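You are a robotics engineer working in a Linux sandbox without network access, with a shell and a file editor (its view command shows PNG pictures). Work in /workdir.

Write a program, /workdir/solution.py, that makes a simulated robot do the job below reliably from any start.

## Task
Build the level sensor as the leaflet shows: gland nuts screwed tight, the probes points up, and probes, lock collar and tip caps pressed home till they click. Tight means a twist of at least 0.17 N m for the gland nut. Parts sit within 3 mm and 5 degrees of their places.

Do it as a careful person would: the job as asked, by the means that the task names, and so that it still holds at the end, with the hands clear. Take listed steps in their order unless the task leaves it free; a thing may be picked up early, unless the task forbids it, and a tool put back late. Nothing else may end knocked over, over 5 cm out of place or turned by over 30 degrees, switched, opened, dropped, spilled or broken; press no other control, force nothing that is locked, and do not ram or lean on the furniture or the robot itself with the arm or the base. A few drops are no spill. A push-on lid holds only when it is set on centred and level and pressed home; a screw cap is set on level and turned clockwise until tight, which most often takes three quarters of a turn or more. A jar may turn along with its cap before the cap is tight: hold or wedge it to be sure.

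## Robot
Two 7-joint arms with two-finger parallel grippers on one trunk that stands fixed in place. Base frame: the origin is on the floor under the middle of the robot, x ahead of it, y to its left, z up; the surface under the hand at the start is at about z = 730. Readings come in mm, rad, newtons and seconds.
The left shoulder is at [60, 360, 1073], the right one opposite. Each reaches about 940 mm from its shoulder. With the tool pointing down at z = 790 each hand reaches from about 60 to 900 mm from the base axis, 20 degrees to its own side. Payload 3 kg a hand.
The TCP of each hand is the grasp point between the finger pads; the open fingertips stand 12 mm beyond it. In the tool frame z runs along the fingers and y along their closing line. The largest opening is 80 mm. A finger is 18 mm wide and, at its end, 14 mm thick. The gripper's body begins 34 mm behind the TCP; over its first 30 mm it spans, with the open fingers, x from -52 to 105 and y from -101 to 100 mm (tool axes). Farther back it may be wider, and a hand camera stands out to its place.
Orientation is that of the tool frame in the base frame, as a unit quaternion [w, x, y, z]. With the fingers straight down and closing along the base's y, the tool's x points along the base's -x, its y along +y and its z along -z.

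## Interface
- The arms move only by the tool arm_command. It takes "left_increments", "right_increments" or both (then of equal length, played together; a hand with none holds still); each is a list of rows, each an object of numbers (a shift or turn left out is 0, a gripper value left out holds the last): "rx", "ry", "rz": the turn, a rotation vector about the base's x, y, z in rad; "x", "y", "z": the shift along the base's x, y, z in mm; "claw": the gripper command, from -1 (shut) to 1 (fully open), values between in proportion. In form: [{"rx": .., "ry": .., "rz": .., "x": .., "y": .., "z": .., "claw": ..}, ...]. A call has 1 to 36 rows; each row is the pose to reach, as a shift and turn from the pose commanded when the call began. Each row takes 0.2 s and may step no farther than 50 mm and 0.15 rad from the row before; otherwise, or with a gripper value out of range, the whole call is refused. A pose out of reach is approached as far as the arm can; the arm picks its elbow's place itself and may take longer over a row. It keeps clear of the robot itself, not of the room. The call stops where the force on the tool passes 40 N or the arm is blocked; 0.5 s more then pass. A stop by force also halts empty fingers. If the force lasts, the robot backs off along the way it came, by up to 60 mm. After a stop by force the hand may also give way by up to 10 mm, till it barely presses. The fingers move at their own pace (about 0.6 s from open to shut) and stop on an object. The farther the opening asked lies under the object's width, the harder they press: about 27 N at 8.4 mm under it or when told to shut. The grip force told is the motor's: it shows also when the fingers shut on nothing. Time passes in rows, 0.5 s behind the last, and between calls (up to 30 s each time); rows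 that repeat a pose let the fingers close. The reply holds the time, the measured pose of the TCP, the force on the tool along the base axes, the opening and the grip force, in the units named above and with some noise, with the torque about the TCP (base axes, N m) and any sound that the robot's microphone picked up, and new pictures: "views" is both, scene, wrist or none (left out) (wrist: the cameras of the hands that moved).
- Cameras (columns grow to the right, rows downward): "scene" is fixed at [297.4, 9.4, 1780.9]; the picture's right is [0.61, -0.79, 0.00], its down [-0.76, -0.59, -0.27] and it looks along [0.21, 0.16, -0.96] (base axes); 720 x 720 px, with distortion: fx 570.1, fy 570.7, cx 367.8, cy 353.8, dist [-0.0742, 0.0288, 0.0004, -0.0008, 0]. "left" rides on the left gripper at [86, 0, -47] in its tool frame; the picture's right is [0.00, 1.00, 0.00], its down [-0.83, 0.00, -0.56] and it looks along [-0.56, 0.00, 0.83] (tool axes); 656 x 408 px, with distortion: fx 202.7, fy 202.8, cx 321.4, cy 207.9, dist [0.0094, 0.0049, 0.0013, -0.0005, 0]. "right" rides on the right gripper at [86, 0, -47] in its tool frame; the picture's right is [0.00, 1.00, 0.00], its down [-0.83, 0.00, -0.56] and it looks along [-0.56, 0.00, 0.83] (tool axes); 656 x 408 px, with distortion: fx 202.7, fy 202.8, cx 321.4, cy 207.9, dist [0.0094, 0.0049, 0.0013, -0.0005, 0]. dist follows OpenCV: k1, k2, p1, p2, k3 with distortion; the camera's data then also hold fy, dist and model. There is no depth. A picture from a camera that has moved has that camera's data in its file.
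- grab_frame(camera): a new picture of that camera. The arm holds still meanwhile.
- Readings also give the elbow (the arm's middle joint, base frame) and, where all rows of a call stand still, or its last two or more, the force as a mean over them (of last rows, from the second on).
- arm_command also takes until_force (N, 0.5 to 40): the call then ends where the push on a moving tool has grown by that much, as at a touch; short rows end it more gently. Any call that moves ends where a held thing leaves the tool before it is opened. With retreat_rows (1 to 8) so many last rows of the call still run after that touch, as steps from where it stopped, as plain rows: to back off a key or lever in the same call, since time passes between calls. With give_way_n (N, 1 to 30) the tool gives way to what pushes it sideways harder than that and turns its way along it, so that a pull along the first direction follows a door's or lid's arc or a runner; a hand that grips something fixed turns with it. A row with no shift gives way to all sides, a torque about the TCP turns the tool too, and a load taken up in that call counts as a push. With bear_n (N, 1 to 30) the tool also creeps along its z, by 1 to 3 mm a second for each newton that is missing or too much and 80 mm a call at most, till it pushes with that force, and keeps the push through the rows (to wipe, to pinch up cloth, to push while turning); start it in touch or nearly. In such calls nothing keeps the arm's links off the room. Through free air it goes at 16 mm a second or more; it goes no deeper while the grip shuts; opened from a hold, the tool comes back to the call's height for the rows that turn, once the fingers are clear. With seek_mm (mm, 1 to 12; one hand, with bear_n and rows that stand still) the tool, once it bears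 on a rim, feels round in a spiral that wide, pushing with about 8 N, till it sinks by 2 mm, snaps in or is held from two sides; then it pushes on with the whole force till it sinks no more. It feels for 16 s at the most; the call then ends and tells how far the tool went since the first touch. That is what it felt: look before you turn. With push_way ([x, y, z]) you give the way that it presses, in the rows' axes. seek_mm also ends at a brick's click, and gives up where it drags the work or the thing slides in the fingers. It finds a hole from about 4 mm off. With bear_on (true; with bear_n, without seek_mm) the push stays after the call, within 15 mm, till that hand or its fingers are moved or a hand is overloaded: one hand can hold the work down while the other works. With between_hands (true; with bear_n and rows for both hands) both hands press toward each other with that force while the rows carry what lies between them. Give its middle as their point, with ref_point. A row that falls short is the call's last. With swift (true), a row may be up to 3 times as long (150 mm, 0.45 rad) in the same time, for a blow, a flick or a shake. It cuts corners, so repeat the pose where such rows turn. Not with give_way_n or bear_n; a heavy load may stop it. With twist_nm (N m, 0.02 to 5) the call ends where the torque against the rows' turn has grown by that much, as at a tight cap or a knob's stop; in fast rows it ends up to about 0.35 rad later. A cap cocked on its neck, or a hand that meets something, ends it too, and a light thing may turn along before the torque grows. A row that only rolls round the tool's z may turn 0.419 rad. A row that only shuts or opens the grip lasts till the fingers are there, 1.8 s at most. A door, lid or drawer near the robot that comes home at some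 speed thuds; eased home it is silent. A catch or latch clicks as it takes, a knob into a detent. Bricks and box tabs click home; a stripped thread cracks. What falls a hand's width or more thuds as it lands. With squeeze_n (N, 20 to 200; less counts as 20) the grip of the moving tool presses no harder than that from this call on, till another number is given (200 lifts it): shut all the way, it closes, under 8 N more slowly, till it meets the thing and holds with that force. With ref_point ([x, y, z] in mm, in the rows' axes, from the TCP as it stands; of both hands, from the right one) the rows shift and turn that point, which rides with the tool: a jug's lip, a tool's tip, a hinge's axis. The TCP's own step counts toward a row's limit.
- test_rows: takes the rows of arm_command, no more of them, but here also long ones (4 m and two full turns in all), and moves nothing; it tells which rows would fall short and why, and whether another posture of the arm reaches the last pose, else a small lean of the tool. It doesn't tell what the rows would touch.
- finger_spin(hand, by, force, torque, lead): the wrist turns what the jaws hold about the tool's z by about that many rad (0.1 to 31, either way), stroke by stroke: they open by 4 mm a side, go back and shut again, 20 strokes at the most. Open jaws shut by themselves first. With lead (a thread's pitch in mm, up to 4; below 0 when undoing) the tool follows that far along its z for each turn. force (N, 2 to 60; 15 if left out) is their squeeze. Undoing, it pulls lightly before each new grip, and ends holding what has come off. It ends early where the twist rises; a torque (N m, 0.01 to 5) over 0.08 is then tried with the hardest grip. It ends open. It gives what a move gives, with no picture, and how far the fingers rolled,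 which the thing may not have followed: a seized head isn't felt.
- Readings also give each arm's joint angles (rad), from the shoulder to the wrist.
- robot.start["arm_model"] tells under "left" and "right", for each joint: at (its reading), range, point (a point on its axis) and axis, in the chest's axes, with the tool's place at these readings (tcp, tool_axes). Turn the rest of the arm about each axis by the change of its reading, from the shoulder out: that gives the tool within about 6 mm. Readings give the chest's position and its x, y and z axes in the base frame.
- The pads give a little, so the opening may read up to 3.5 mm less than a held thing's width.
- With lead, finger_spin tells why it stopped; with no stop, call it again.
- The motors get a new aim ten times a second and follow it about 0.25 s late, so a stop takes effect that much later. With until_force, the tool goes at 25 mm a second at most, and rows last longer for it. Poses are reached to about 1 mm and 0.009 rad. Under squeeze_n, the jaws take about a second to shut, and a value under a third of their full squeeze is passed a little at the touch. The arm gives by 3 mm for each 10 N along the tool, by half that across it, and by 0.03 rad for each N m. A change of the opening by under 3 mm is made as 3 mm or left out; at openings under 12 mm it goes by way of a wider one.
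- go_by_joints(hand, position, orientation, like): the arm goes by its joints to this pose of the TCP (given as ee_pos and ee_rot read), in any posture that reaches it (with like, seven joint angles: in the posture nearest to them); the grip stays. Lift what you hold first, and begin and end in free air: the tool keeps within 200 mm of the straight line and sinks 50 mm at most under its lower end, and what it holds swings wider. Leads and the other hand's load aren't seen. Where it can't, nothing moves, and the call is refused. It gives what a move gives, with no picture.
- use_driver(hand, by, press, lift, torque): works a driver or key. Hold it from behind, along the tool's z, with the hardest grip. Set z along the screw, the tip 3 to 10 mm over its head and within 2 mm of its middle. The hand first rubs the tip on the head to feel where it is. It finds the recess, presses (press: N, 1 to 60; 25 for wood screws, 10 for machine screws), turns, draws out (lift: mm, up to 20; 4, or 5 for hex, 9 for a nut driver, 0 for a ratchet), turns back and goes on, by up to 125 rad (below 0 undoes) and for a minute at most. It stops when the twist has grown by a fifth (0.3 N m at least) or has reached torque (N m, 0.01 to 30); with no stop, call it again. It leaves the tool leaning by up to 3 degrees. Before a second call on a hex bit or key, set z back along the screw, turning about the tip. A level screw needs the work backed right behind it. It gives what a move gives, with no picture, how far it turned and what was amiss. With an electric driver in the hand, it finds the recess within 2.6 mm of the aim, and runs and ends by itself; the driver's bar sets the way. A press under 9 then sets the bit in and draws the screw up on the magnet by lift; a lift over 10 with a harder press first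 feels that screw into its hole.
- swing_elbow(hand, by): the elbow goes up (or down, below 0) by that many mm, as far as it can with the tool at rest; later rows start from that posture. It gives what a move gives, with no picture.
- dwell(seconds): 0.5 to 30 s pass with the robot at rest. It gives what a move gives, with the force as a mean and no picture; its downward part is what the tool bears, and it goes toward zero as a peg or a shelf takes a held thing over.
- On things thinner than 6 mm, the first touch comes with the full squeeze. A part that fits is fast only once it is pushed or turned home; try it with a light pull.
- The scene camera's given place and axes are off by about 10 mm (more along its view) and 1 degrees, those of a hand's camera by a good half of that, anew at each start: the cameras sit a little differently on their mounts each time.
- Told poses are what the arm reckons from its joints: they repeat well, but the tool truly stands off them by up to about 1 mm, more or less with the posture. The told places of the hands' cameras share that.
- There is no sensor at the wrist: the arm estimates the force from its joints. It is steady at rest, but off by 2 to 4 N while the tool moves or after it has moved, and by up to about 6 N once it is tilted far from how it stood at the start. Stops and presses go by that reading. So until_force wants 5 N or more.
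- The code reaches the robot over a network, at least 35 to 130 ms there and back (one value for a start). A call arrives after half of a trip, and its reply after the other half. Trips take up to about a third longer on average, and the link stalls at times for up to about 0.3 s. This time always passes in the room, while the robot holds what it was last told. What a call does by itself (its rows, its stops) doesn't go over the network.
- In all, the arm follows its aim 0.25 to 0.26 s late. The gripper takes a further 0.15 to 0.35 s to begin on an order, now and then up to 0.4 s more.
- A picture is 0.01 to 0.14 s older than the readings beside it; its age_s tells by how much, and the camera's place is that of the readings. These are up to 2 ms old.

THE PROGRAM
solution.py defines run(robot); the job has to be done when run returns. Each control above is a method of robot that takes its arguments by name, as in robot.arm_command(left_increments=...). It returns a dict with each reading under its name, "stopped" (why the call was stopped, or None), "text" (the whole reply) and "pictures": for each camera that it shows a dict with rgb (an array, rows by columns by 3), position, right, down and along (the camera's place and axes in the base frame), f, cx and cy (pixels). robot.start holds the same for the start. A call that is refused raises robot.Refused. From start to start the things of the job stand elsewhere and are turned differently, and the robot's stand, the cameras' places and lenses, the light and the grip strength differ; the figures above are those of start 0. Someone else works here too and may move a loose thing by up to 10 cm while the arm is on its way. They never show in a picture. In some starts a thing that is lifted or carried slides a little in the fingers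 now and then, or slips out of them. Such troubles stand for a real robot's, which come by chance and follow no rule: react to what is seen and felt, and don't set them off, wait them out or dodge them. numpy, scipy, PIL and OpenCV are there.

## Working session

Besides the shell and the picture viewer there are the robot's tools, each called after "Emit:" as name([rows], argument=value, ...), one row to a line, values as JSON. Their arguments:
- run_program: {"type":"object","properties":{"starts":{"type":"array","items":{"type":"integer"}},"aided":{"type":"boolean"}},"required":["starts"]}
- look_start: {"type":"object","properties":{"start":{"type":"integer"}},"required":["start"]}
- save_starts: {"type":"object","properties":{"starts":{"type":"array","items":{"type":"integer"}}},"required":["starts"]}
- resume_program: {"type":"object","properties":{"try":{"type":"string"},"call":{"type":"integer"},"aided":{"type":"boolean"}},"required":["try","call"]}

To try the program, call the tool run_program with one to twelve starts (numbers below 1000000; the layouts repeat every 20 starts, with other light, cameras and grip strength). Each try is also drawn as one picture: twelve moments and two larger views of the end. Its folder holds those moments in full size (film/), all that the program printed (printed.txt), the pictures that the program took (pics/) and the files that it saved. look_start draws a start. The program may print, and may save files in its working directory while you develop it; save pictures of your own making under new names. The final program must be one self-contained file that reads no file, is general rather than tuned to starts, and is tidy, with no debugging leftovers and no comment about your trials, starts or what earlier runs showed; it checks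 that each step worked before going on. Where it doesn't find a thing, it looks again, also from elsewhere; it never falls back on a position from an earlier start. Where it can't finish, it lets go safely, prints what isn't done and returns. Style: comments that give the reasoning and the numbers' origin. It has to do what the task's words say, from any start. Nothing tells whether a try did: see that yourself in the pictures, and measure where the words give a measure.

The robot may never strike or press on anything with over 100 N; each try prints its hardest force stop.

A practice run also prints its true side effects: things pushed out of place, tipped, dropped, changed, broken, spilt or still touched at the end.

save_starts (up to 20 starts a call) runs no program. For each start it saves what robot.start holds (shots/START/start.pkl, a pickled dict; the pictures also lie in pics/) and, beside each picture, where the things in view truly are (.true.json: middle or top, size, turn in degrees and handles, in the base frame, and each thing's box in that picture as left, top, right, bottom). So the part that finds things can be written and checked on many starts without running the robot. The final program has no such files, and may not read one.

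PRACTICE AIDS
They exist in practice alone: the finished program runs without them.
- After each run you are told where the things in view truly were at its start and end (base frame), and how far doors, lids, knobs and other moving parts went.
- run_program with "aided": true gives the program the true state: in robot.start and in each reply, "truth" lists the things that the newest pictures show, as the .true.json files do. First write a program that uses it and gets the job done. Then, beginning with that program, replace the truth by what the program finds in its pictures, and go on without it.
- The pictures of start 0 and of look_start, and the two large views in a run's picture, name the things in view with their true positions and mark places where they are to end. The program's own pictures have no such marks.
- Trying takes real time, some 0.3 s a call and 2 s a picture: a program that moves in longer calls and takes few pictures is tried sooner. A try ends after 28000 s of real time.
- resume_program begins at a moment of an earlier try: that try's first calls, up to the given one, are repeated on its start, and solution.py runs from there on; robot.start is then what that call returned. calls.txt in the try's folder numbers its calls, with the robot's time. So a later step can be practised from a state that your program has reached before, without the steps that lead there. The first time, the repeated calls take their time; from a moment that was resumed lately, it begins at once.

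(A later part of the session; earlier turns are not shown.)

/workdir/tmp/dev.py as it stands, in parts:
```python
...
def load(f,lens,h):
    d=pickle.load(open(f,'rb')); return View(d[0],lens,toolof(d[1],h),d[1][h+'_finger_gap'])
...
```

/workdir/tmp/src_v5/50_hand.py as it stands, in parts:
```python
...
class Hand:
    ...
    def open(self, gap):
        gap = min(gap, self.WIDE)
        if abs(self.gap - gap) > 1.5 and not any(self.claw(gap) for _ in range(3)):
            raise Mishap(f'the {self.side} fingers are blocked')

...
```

View /workdir/runs/028_start109/film.png

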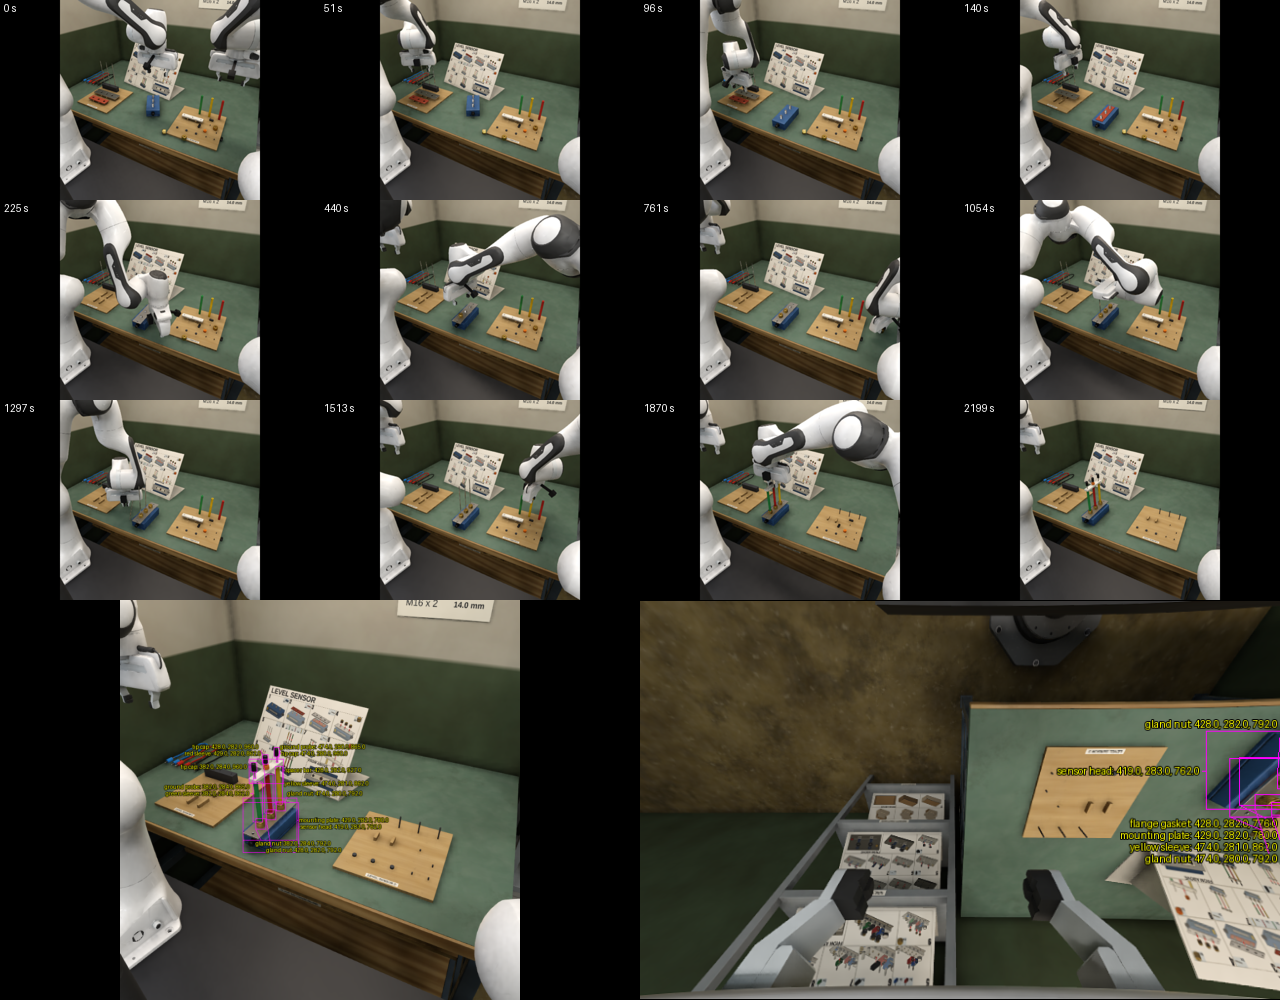

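```bash
cd /workdir && cat > tmp/ends.py <<'EOF'
import glob,sys,cv2,numpy as np,os
ims=[]
for d in sorted(glob.glob('/workdir/runs/%s_*'%sys.argv[1])):
    fs=sorted(glob.glob(d+'/pics/*.png'),key=lambda f:int(os.path.basename(f).split('_')[0]))
    pair=[]
    for f in fs[-2:]:
        im=cv2.imread(f)[::-1,::-1][90:350,228:428]
        pair.append(cv2.resize(im,None,fx=1.15,fy=1.15,interpolation=cv2.INTER_CUBIC))
    im=np.ascontiguousarray(np.hstack(pair)); cv2.putText(im,d.split('start')[1]+' '+os.path.basename(fs[-1]),(3,14),0,.5,(0,255,255),1); ims.append(im)
while len(ims)%3: ims.append(ims[0]*0)
cv2.imwrite('/workdir/tmp/a.png',np.vstack([np.hstack(ims[i:i+3]) for i in range(0,len(ims),3)]))
EOF
python tmp/ends.py 028
```

```text
(no output)
```

View /workdir/tmp/a.png

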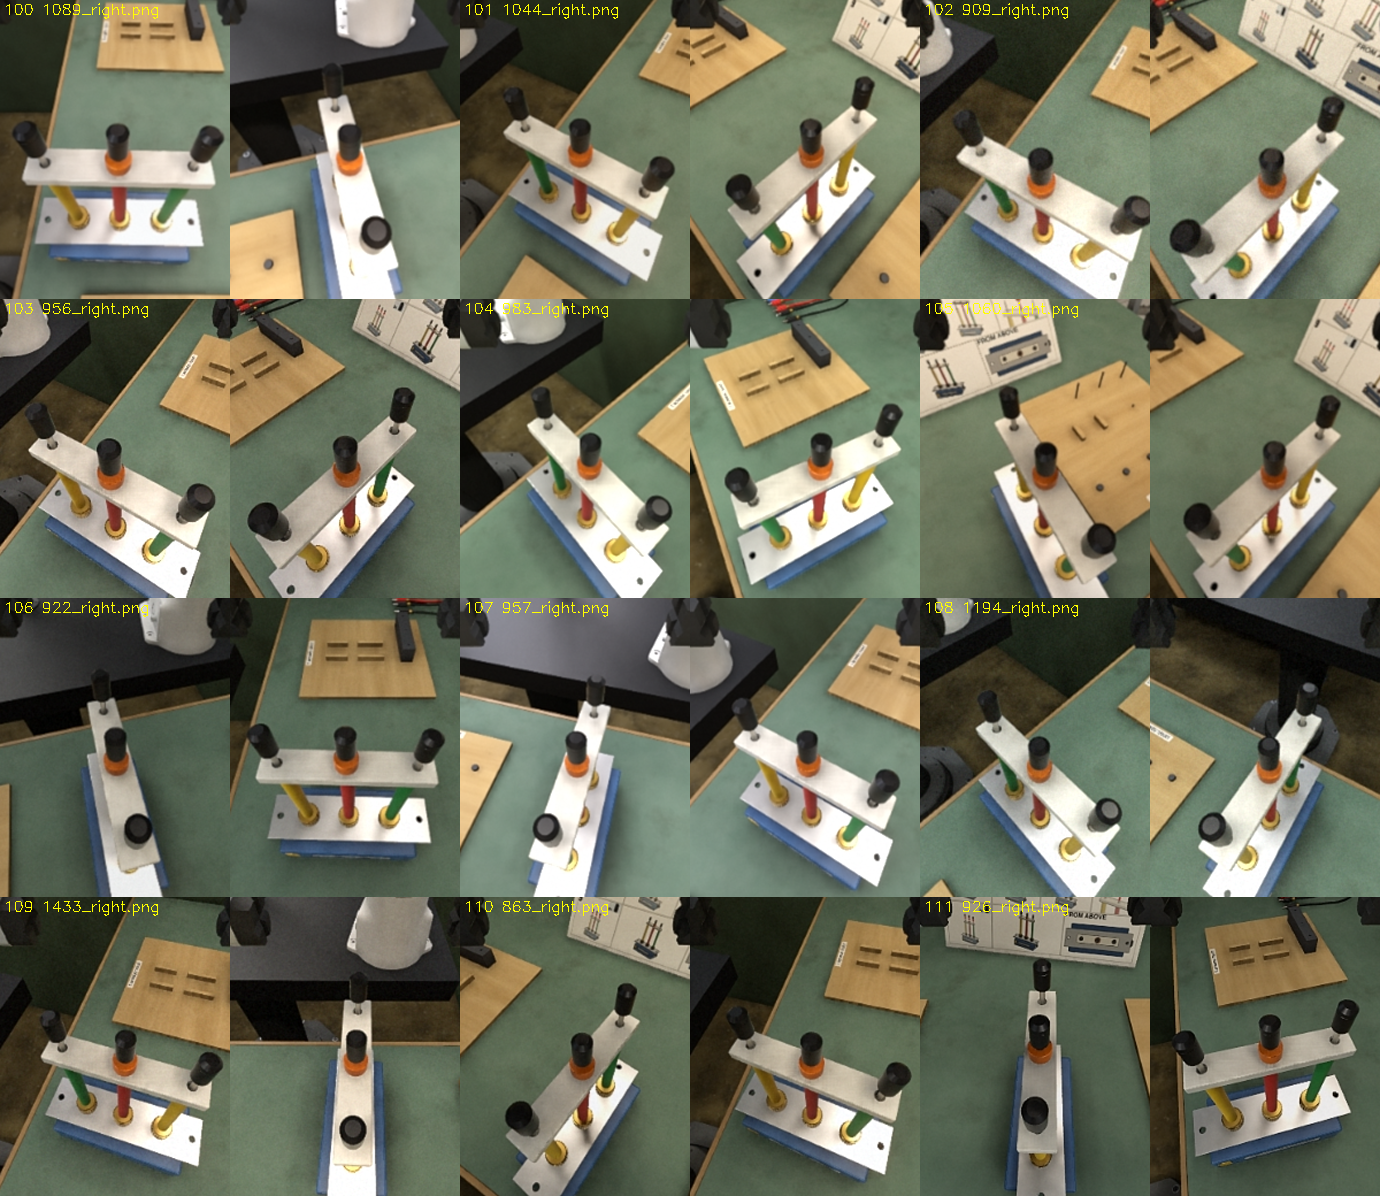

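```bash
cd /workdir && grep -n finger_spin runs/028_start109/calls.txt | cut -c1-250; cat > tmp/pts.py <<'EOF'
import glob,sys,cv2,numpy as np,os,json
# pictures taken close over the work, after the nuts
for s,head in ((109,(428,282)),(105,(520,137))):
    d='/workdir/runs/028_start%d'%s
    for f in sorted(glob.glob(d+'/pics/*.json'),key=lambda f:int(os.path.basename(f).split('_')[0])):
        j=json.load(open(f)); p=j.get('position')
        if p and 1030<p[2]<1100 and np.hypot(p[0]-head[0],p[1]-head[1])<170: print(s,os.path.basename(f),np.round(p),end='; ')
    print()
EOF
python tmp/pts.py
```

```text
240:240 361.1 s finger_spin
248:248 417.6 s finger_spin
386:386 654.5 s finger_spin
394:394 721.9 s finger_spin
442:442 845.2 s finger_spin
450:450 902.1 s finger_spin
109 000_left.json [ 413.  182. 1039.]; 109 617_left.json [ 378.  165. 1074.]; 109 632_left.json [ 426.  276. 1067.]; 109 635_left.json [ 367.  232. 1067.]; 109 668_left.json [ 451.  297. 1041.]; 109 680_left.json [ 430.  301. 1040.]; 109 692_left.json [ 429.  301. 1041.]; 109 711_left.json [ 374.  184. 1068.]; 109 714_left.json [ 384.  258. 1066.]; 109 740_left.json [ 430.  301. 1040.]; 109 753_left.json [ 426.  276. 1067.]; 109 756_left.json [ 368.  231. 1066.]; 109 814_left.json [ 480.  246. 1067.]; 109 817_left.json [ 411.  273. 1067.]; 109 887_left.json [ 383.  256. 1067.]; 109 890_left.json [ 457.  266. 1066.]; 109 909_left.json [ 471.  154. 1085.]; 109 921_left.json [ 427.  274. 1067.]; 109 924_left.json [ 368.  228. 1067.]; 109 929_right.json [ 365.  214. 1067.]; 109 932_right.json [ 411.  154. 1068.]; 109 1000_left.json [ 486.  214. 1067.]; 109 1003_left.json [ 442.  274. 1067.]; 109 1017_right.json [ 444.  224. 1067.]; 109 1020_right.json [ 489.  282. 1068.]; 109 1023_right.json [ 488.  283. 1067.];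 109 1026_right.json [ 444.  224. 1067.]; 109 1045_left.json [ 481.  313. 1067.]; 109 1048_left.json [ 412.  342. 1066.]; 109 1080_left.json [ 429.  343. 1067.]; 109 1083_left.json [ 371.  298. 1067.]; 109 1089_right.json [ 368.  282. 1067.]; 109 1092_right.json [ 445.  223. 1068.]; 109 1131_right.json [ 458.  230. 1067.]; 109 1134_right.json [ 487.  300. 1067.]; 109 1170_right.json [ 458.  231. 1068.]; 109 1173_right.json [ 486.  300. 1067.]; 109 1191_right.json [ 510.  199. 1050.]; 109 1204_right.json [ 489.  284. 1068.]; 109 1207_right.json [ 443.  224. 1066.]; 109 1229_right.json [ 468.  207. 1039.]; 109 1243_right.json [ 458.  229. 1067.]; 109 1246_right.json [ 487.  300. 1068.]; 109 1274_right.json [ 358.  279. 1086.]; 109 1288_right.json [ 486.  299. 1074.]; 109 1291_right.json [ 458.  231. 1073.]; 109 1389_right.json [ 443.  226. 1074.]; 109 1392_right.json [ 488.  284. 1074.]; 109 1430_right.json [ 444.  224. 1074.]; 109 1433_right.json [ 489.  284. 1074.]; 
105 632_left.json [ 521.  197. 1067.]; 105 635_left.json [ 462.  153. 1067.]; 105 661_left.json [ 522.  224. 1040.]; 105 676_left.json [ 520.  198. 1067.]; 105 679_left.json [ 461.  153. 1066.]; 105 705_left.json [ 567.  224. 1040.]; 105 720_left.json [ 521.  198. 1066.]; 105 723_left.json [ 462.  153. 1067.]; 105 728_right.json [ 459.  137. 1067.]; 105 731_right.json [ 506.   78. 1067.]; 105 772_right.json [ 550.   85. 1068.]; 105 775_right.json [ 478.   94. 1067.]; 105 814_right.json [ 550.   85. 1067.]; 105 817_right.json [ 478.   95. 1067.]; 105 853_right.json [ 550.   85. 1067.]; 105 856_right.json [ 477.   96. 1068.]; 105 878_right.json [ 607.  217. 1051.]; 105 887_right.json [ 581.  137. 1067.]; 105 890_right.json [ 536.   79. 1067.]; 105 919_right.json [ 561.   63. 1038.]; 105 932_right.json [ 551.   85.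 1068.]; 105 935_right.json [ 477.   95. 1067.]; 105 973_right.json [ 468.  168. 1074.]; 105 976_right.json [ 476.   95. 1074.]; 105 1001_right.json [ 519.   52. 1045.]; 105 1014_right.json [ 520.   77. 1074.]; 105 1017_right.json [ 580.  121. 1074.]; 105 1044_right.json [ 584.  118. 1087.]; 105 1057_right.json [ 468.  168. 1074.]; 105 1060_right.json [ 477.   94. 1074.]; 
```

```bash
cd /workdir && cat > tmp/pts2.py <<'EOF'
import cv2,numpy as np
ims=[]
for s,f in ((109,'929_right'),(109,'932_right'),(105,'720_left'),(105,'731_right')):
    im=cv2.imread('/workdir/runs/028_start%d/pics/%s.png'%(s,f))[::-1,::-1][100:260,228:428]
    im=cv2.resize(im,None,fx=3.2,fy=3.2,interpolation=cv2.INTER_CUBIC); cv2.putText(im,'%d %s'%(s,f),(3,14),0,.5,(0,255,255),1); ims.append(im)
cv2.imwrite('/workdir/tmp/a.png',np.vstack([np.hstack(ims[:2]),np.hstack(ims[2:])]))
EOF
python tmp/pts2.py; grep -h finger_spin runs/027_*/log.txt | sed 's/.*\] [0-9.]* //' | sed 's/[0-9.]* *$//' | cut -c1-110 | sort | uniq -c | sort -rn | head
```

```text
     43 None  
     35 the twist at the wrist rose to the torque asked for  
      1 it turns too hard, or the strokes slip, at about 0.24 N m  
```

View /workdir/tmp/a.png

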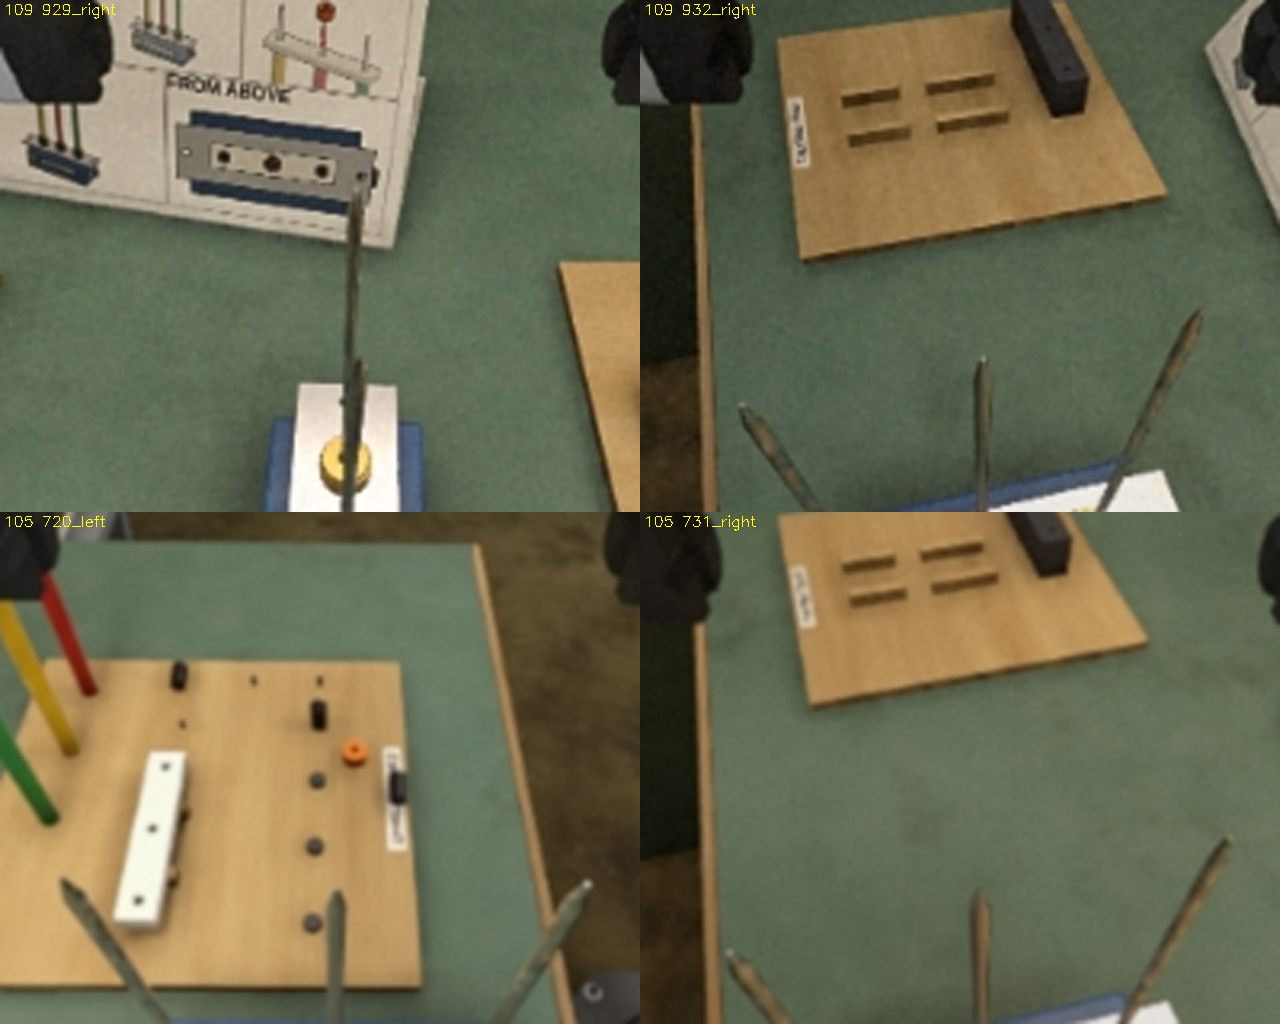

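```bash
cd /workdir && cat > tmp/pts3.py <<'EOF'
import cv2,numpy as np,glob,os
ims=[]
fs=sorted(glob.glob('/workdir/runs/028_start109/pics/*.png'),key=lambda f:int(os.path.basename(f).split('_')[0]))
fs=[f for f in fs if 575<int(os.path.basename(f).split('_')[0])<760]
print([os.path.basename(f) for f in fs])
for f in fs[-20:]:
    im=np.ascontiguousarray(cv2.imread(f)[::-1,::-1][60:400,158:498]); cv2.putText(im,os.path.basename(f),(3,14),0,.5,(0,255,255),1); ims.append(cv2.resize(im,(300,300)))
while len(ims)%5: ims.append(ims[0]*0)
cv2.imwrite('/workdir/tmp/a.png',np.vstack([np.hstack(ims[i:i+5]) for i in range(0,len(ims),5)]))
EOF
python tmp/pts3.py; for s in 80 86 96; do echo == $s; grep -v 'test:' runs/026_start$s/log.txt | grep -m1 -B14 -A16 "did not click" | cut -c1-170 | grep -v "look v"; done
```

```text
['577_left.png', '581_left.png', '586_left.png', '590_left.png', '594_left.png', '598_left.png', '601_left.png', '606_left.png', '617_left.png', '632_left.png', '635_left.png', '639_left.png', '642_left.png', '645_left.png', '651_left.png', '668_left.png', '680_left.png', '692_left.png', '711_left.png', '714_left.png', '717_left.png', '721_left.png', '724_left.png', '730_left.png', '740_left.png', '753_left.png', '756_left.png']
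== 80
1570.0 #914   ends 0.45 probe [417.6  61.4 746.4] t109 err [  6.6 -54.6 -20.6] truetilt 112 
1570.0 #914   plan right probe 60 23
1570.0 #914   pick probe [417.6  61.4 746.4] t109 
1575.8 #920     fit(pick) 0.48 probe d [-0.6  0.3  0. ] 
1581.6 #925   take probe [417.6  61.8 746.4] t109 right gap 2.7 stance [415.9  76.  756.3] 97 -12 0 grip [-82.6   0.   -6.1] up 97
1581.6 #925   offer 
1589.9 #930   regard steady 0.41 z 0.00 free 0.00 dfoot [-0.  -0.1  0.3] dlean 0.1 err [16.9 -9.6 55.5] truetilt 26
1589.9 #930   track True [469.5 184.8 730. ] 0.7
1596.5 #935   click 
1596.5 #936     arm_command 8 [416.6, 186.3, 859.7] [-8.6, 5.4, -0.6] 3.1 stopped in row 5 (right hand): TOUCH  
1598.2 #937     arm_command 19.0 [416.9, 187.4, 850.9] [-7.6, 5.5, -3.0] 3.1 stopped in row 10 (right hand): TOUCH  
1602.9 #939     arm_command 14.0 [416.9, 188.1, 844.9] [-6.8, 4.4, 1.2] 3.1 stopped in row 6 (right hand): TOUCH  
1606.1 #940 MISHAP in click the probe on the outer stud did not click
1606.1 #940 == probe on the outer stud go 2 
1606.1 #940   offer 
1608.9 #945   regard steady 0.32 z 0.00 free 0.00 dfoot [-0.   0.5  0.2] dlean 0.1 err [ 21.4 -12.8  52.3] truetilt 34
1608.9 #945   track True [469.5 184.8 730. ] 0.7
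1615.5 #950   click 
1616.9 #952     arm_command 17.0 [416.6, 189.7, 846.4] [-5.6, 2.4, -1.9] 3.1 stopped in row 12 (right hand): TOUCH  
1621.9 #954     arm_command 13.0 [417.5, 190.4, 845.2] [-5.4, 3.3, 0.3] 3.1 stopped in row 5 (right hand): TOUCH  
1624.9 #955 MISHAP in click the probe on the outer stud did not click
1624.9 #955 == probe on the outer stud go 3 
1624.9 #955   offer 
1627.6 #960   regard steady 0.39 z 0.00 free 0.00 dfoot [-0.  -0.   0.1] dlean 0.1 err [ 21.2 -11.9  52.5] truetilt 34
1627.6 #960   track True [469.5 184.8 730. ] 0.7
1632.3 #963   click 
1636.6 #966     arm_command 9.0 [417.9, 189.3, 845.6] [-7.0, 2.9, -0.5] 2.7 stopped in row 4 (right hand): TOUCH  
== 86
1063.8 #582     arm_command 6 [421.0, 111.6, 975.2] [-0.3, -0.8, 0.7] 2.9 stopped in row 7 (left hand): TOUCH  
1069.4 #587     arm_command 6 [419.8, 115.6, 975.2] [-0.8, -1.9, -0.5] 2.9 stopped in row 7 (left hand): TOUCH  
1074.8 #592     arm_command 6 [419.4, 111.6, 975.3] [-0.7, -1.8, -0.2] 2.9 stopped in row 7 (left hand): TOUCH  
1080.3 #597     arm_command 6 [420.7, 115.3, 975.1] [-0.6, -0.3, 0.5] 2.9 stopped in row 7 (left hand): TOUCH  
1085.9 #602     arm_command 6 [421.0, 113.9, 974.9] [-1.9, -0.6, -0.3] 2.9 stopped in row 7 (left hand): TOUCH  
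1090.5 #606     arm_command 6 [420.2, 110.4, 974.9] [-1.4, 0.1, 1.0] 2.9 stopped in row 7 (left hand): TOUCH  
1096.0 #611     arm_command 6 [420.2, 116.3, 975.1] [-2.2, 0.1, -0.1] 2.9 stopped in row 7 (left hand): TOUCH  
1101.5 #616     arm_command 6 [418.3, 113.8, 974.7] [-1.2, -0.9, -1.0] 2.9 stopped in row 7 (left hand): TOUCH  
1107.0 #621     arm_command 6 [421.6, 117.2, 974.6] [-1.8, -1.0, -0.3] 2.9 stopped in row 7 (left hand): TOUCH  
1112.5 #626     arm_command 6 [421.7, 114.3, 974.8] [-0.6, -0.7, 0.6] 2.9 stopped in row 7 (left hand): TOUCH  
1118.0 #631     arm_command 6 [420.8, 112.1, 974.4] [-1.8, -2.6, 1.3] 2.9 stopped in row 7 (left hand): TOUCH  
1121.7 #634     arm_command 6 [419.7, 110.0, 974.4] [-0.5, -0.5, -0.2] 2.9 stopped in row 7 (left hand): TOUCH  
1127.4 #639     arm_command 6 [418.7, 115.5, 974.3] [-0.7, -1.1, -0.5] 2.9 stopped in row 7 (left hand): TOUCH  
1134.9 #644   click 
1144.2 #649 MISHAP in click the probe in the middle did not click
1144.2 #649 == probe in the middle go 1 
1144.2 #649   offer 
1147.0 #654   regard steady 0.35 z 0.00 free 0.00 dfoot [ 0.2 -1.6 -0. ] dlean -0.0 err [ -1.3 -22.6  19.5] truetilt 14
1147.0 #654   track True [419.3 114.  730. ] -0.9
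1153.5 #659   click 
1162.8 #664 MISHAP in click the probe in the middle did not click
1162.8 #664 == probe in the middle go 2 
1162.8 #664   offer 
1166.4 #669   regard steady 0.35 z 0.00 free 0.00 dfoot [-0.3 -0.4 -0. ] dlean -0.0 err [ 12.  -22.3  18.7] truetilt 16
1166.4 #669   track True [419.3 114.  730. ] -0.9
1172.9 #674   click 
1182.2 #679 MISHAP in click the probe in the middle did not click
1182.2 #679 == probe in the middle go 3 
1182.2 #679   set_down 
== 96
1094.0 #585   track True [520.9 140.  730. ] -0.7
1094.0 #585   found_in None clicks 1 0
1094.0 #585   plan left probe 106 21
1094.0 #585   pick probe [596.8 247.3 760.8] t106 
1105.8 #593     fit(pick) 0.65 probe d [-0.2 -0.5  0. ] 
1110.7 #597   take probe [596.7 246.8 760.8] t106 left gap 3.0 stance [602.1 310.6 745.5] -95 0 -0 grip [-159.4    0.   -43.6] up 106
1110.7 #597   offer 
1120.1 #602   regard steady 0.65 z 0.00 free 0.00 dfoot [-0.1  0.1  0.3] dlean -0.0 err [ 0.4  0.6 -0.6] truetilt 180
1120.1 #602   track False [520.9 140.  730. ] -0.7
1127.0 #607   click 
1128.4 #609     arm_command 18.0 [521.3, 135.6, 930.0] [-2.0, 0.9, 2.7] 3.0 stopped in row 12 (left hand): TOUCH  
1131.7 #610     arm_command 22.0 [521.5, 135.7, 930.0] [-3.2, 0.5, 2.3] 3.0 stopped in row 6 (left hand): TOUCH  
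1137.0 #612 MISHAP in click the probe in the middle did not click
1137.0 #612 == probe in the middle go 2 
1137.0 #612   offer 
1139.9 #617   regard steady 0.69 z 0.00 free 0.00 dfoot [-0.1  0.1  0.4] dlean -0.0 err [ 0.7  0.9 -1.4] truetilt 179
1139.9 #617   track False [520.9 140.  730. ] -0.7
1146.8 #622   click 
1148.1 #624     arm_command 18.0 [520.6, 136.2, 930.2] [-2.3, 0.1, 3.3] 3.0 stopped in row 12 (left hand): TOUCH  
1151.5 #625     arm_command 23.0 [520.6, 136.0, 930.2] [-2.3, 0.3, 2.9] 3.0 stopped in row 6 (left hand): TOUCH  
1156.7 #627 MISHAP in click the probe in the middle did not click
1156.7 #627 == probe in the middle go 3 
1156.7 #627   offer 
1159.6 #632   regard steady 0.75 z 0.00 free 0.00 dfoot [-0.1 -0.1  0.2] dlean -0.0 err [ 0.6  1.2 -0.9] truetilt 180
1159.6 #632   track False [520.9 140.  730. ] -0.7
1166.5 #637   click 
1167.8 #639     arm_command 17.0 [521.3, 134.8, 930.1] [-3.1, -0.4, 1.9] 3.0 stopped in row 12 (left hand): TOUCH  
```

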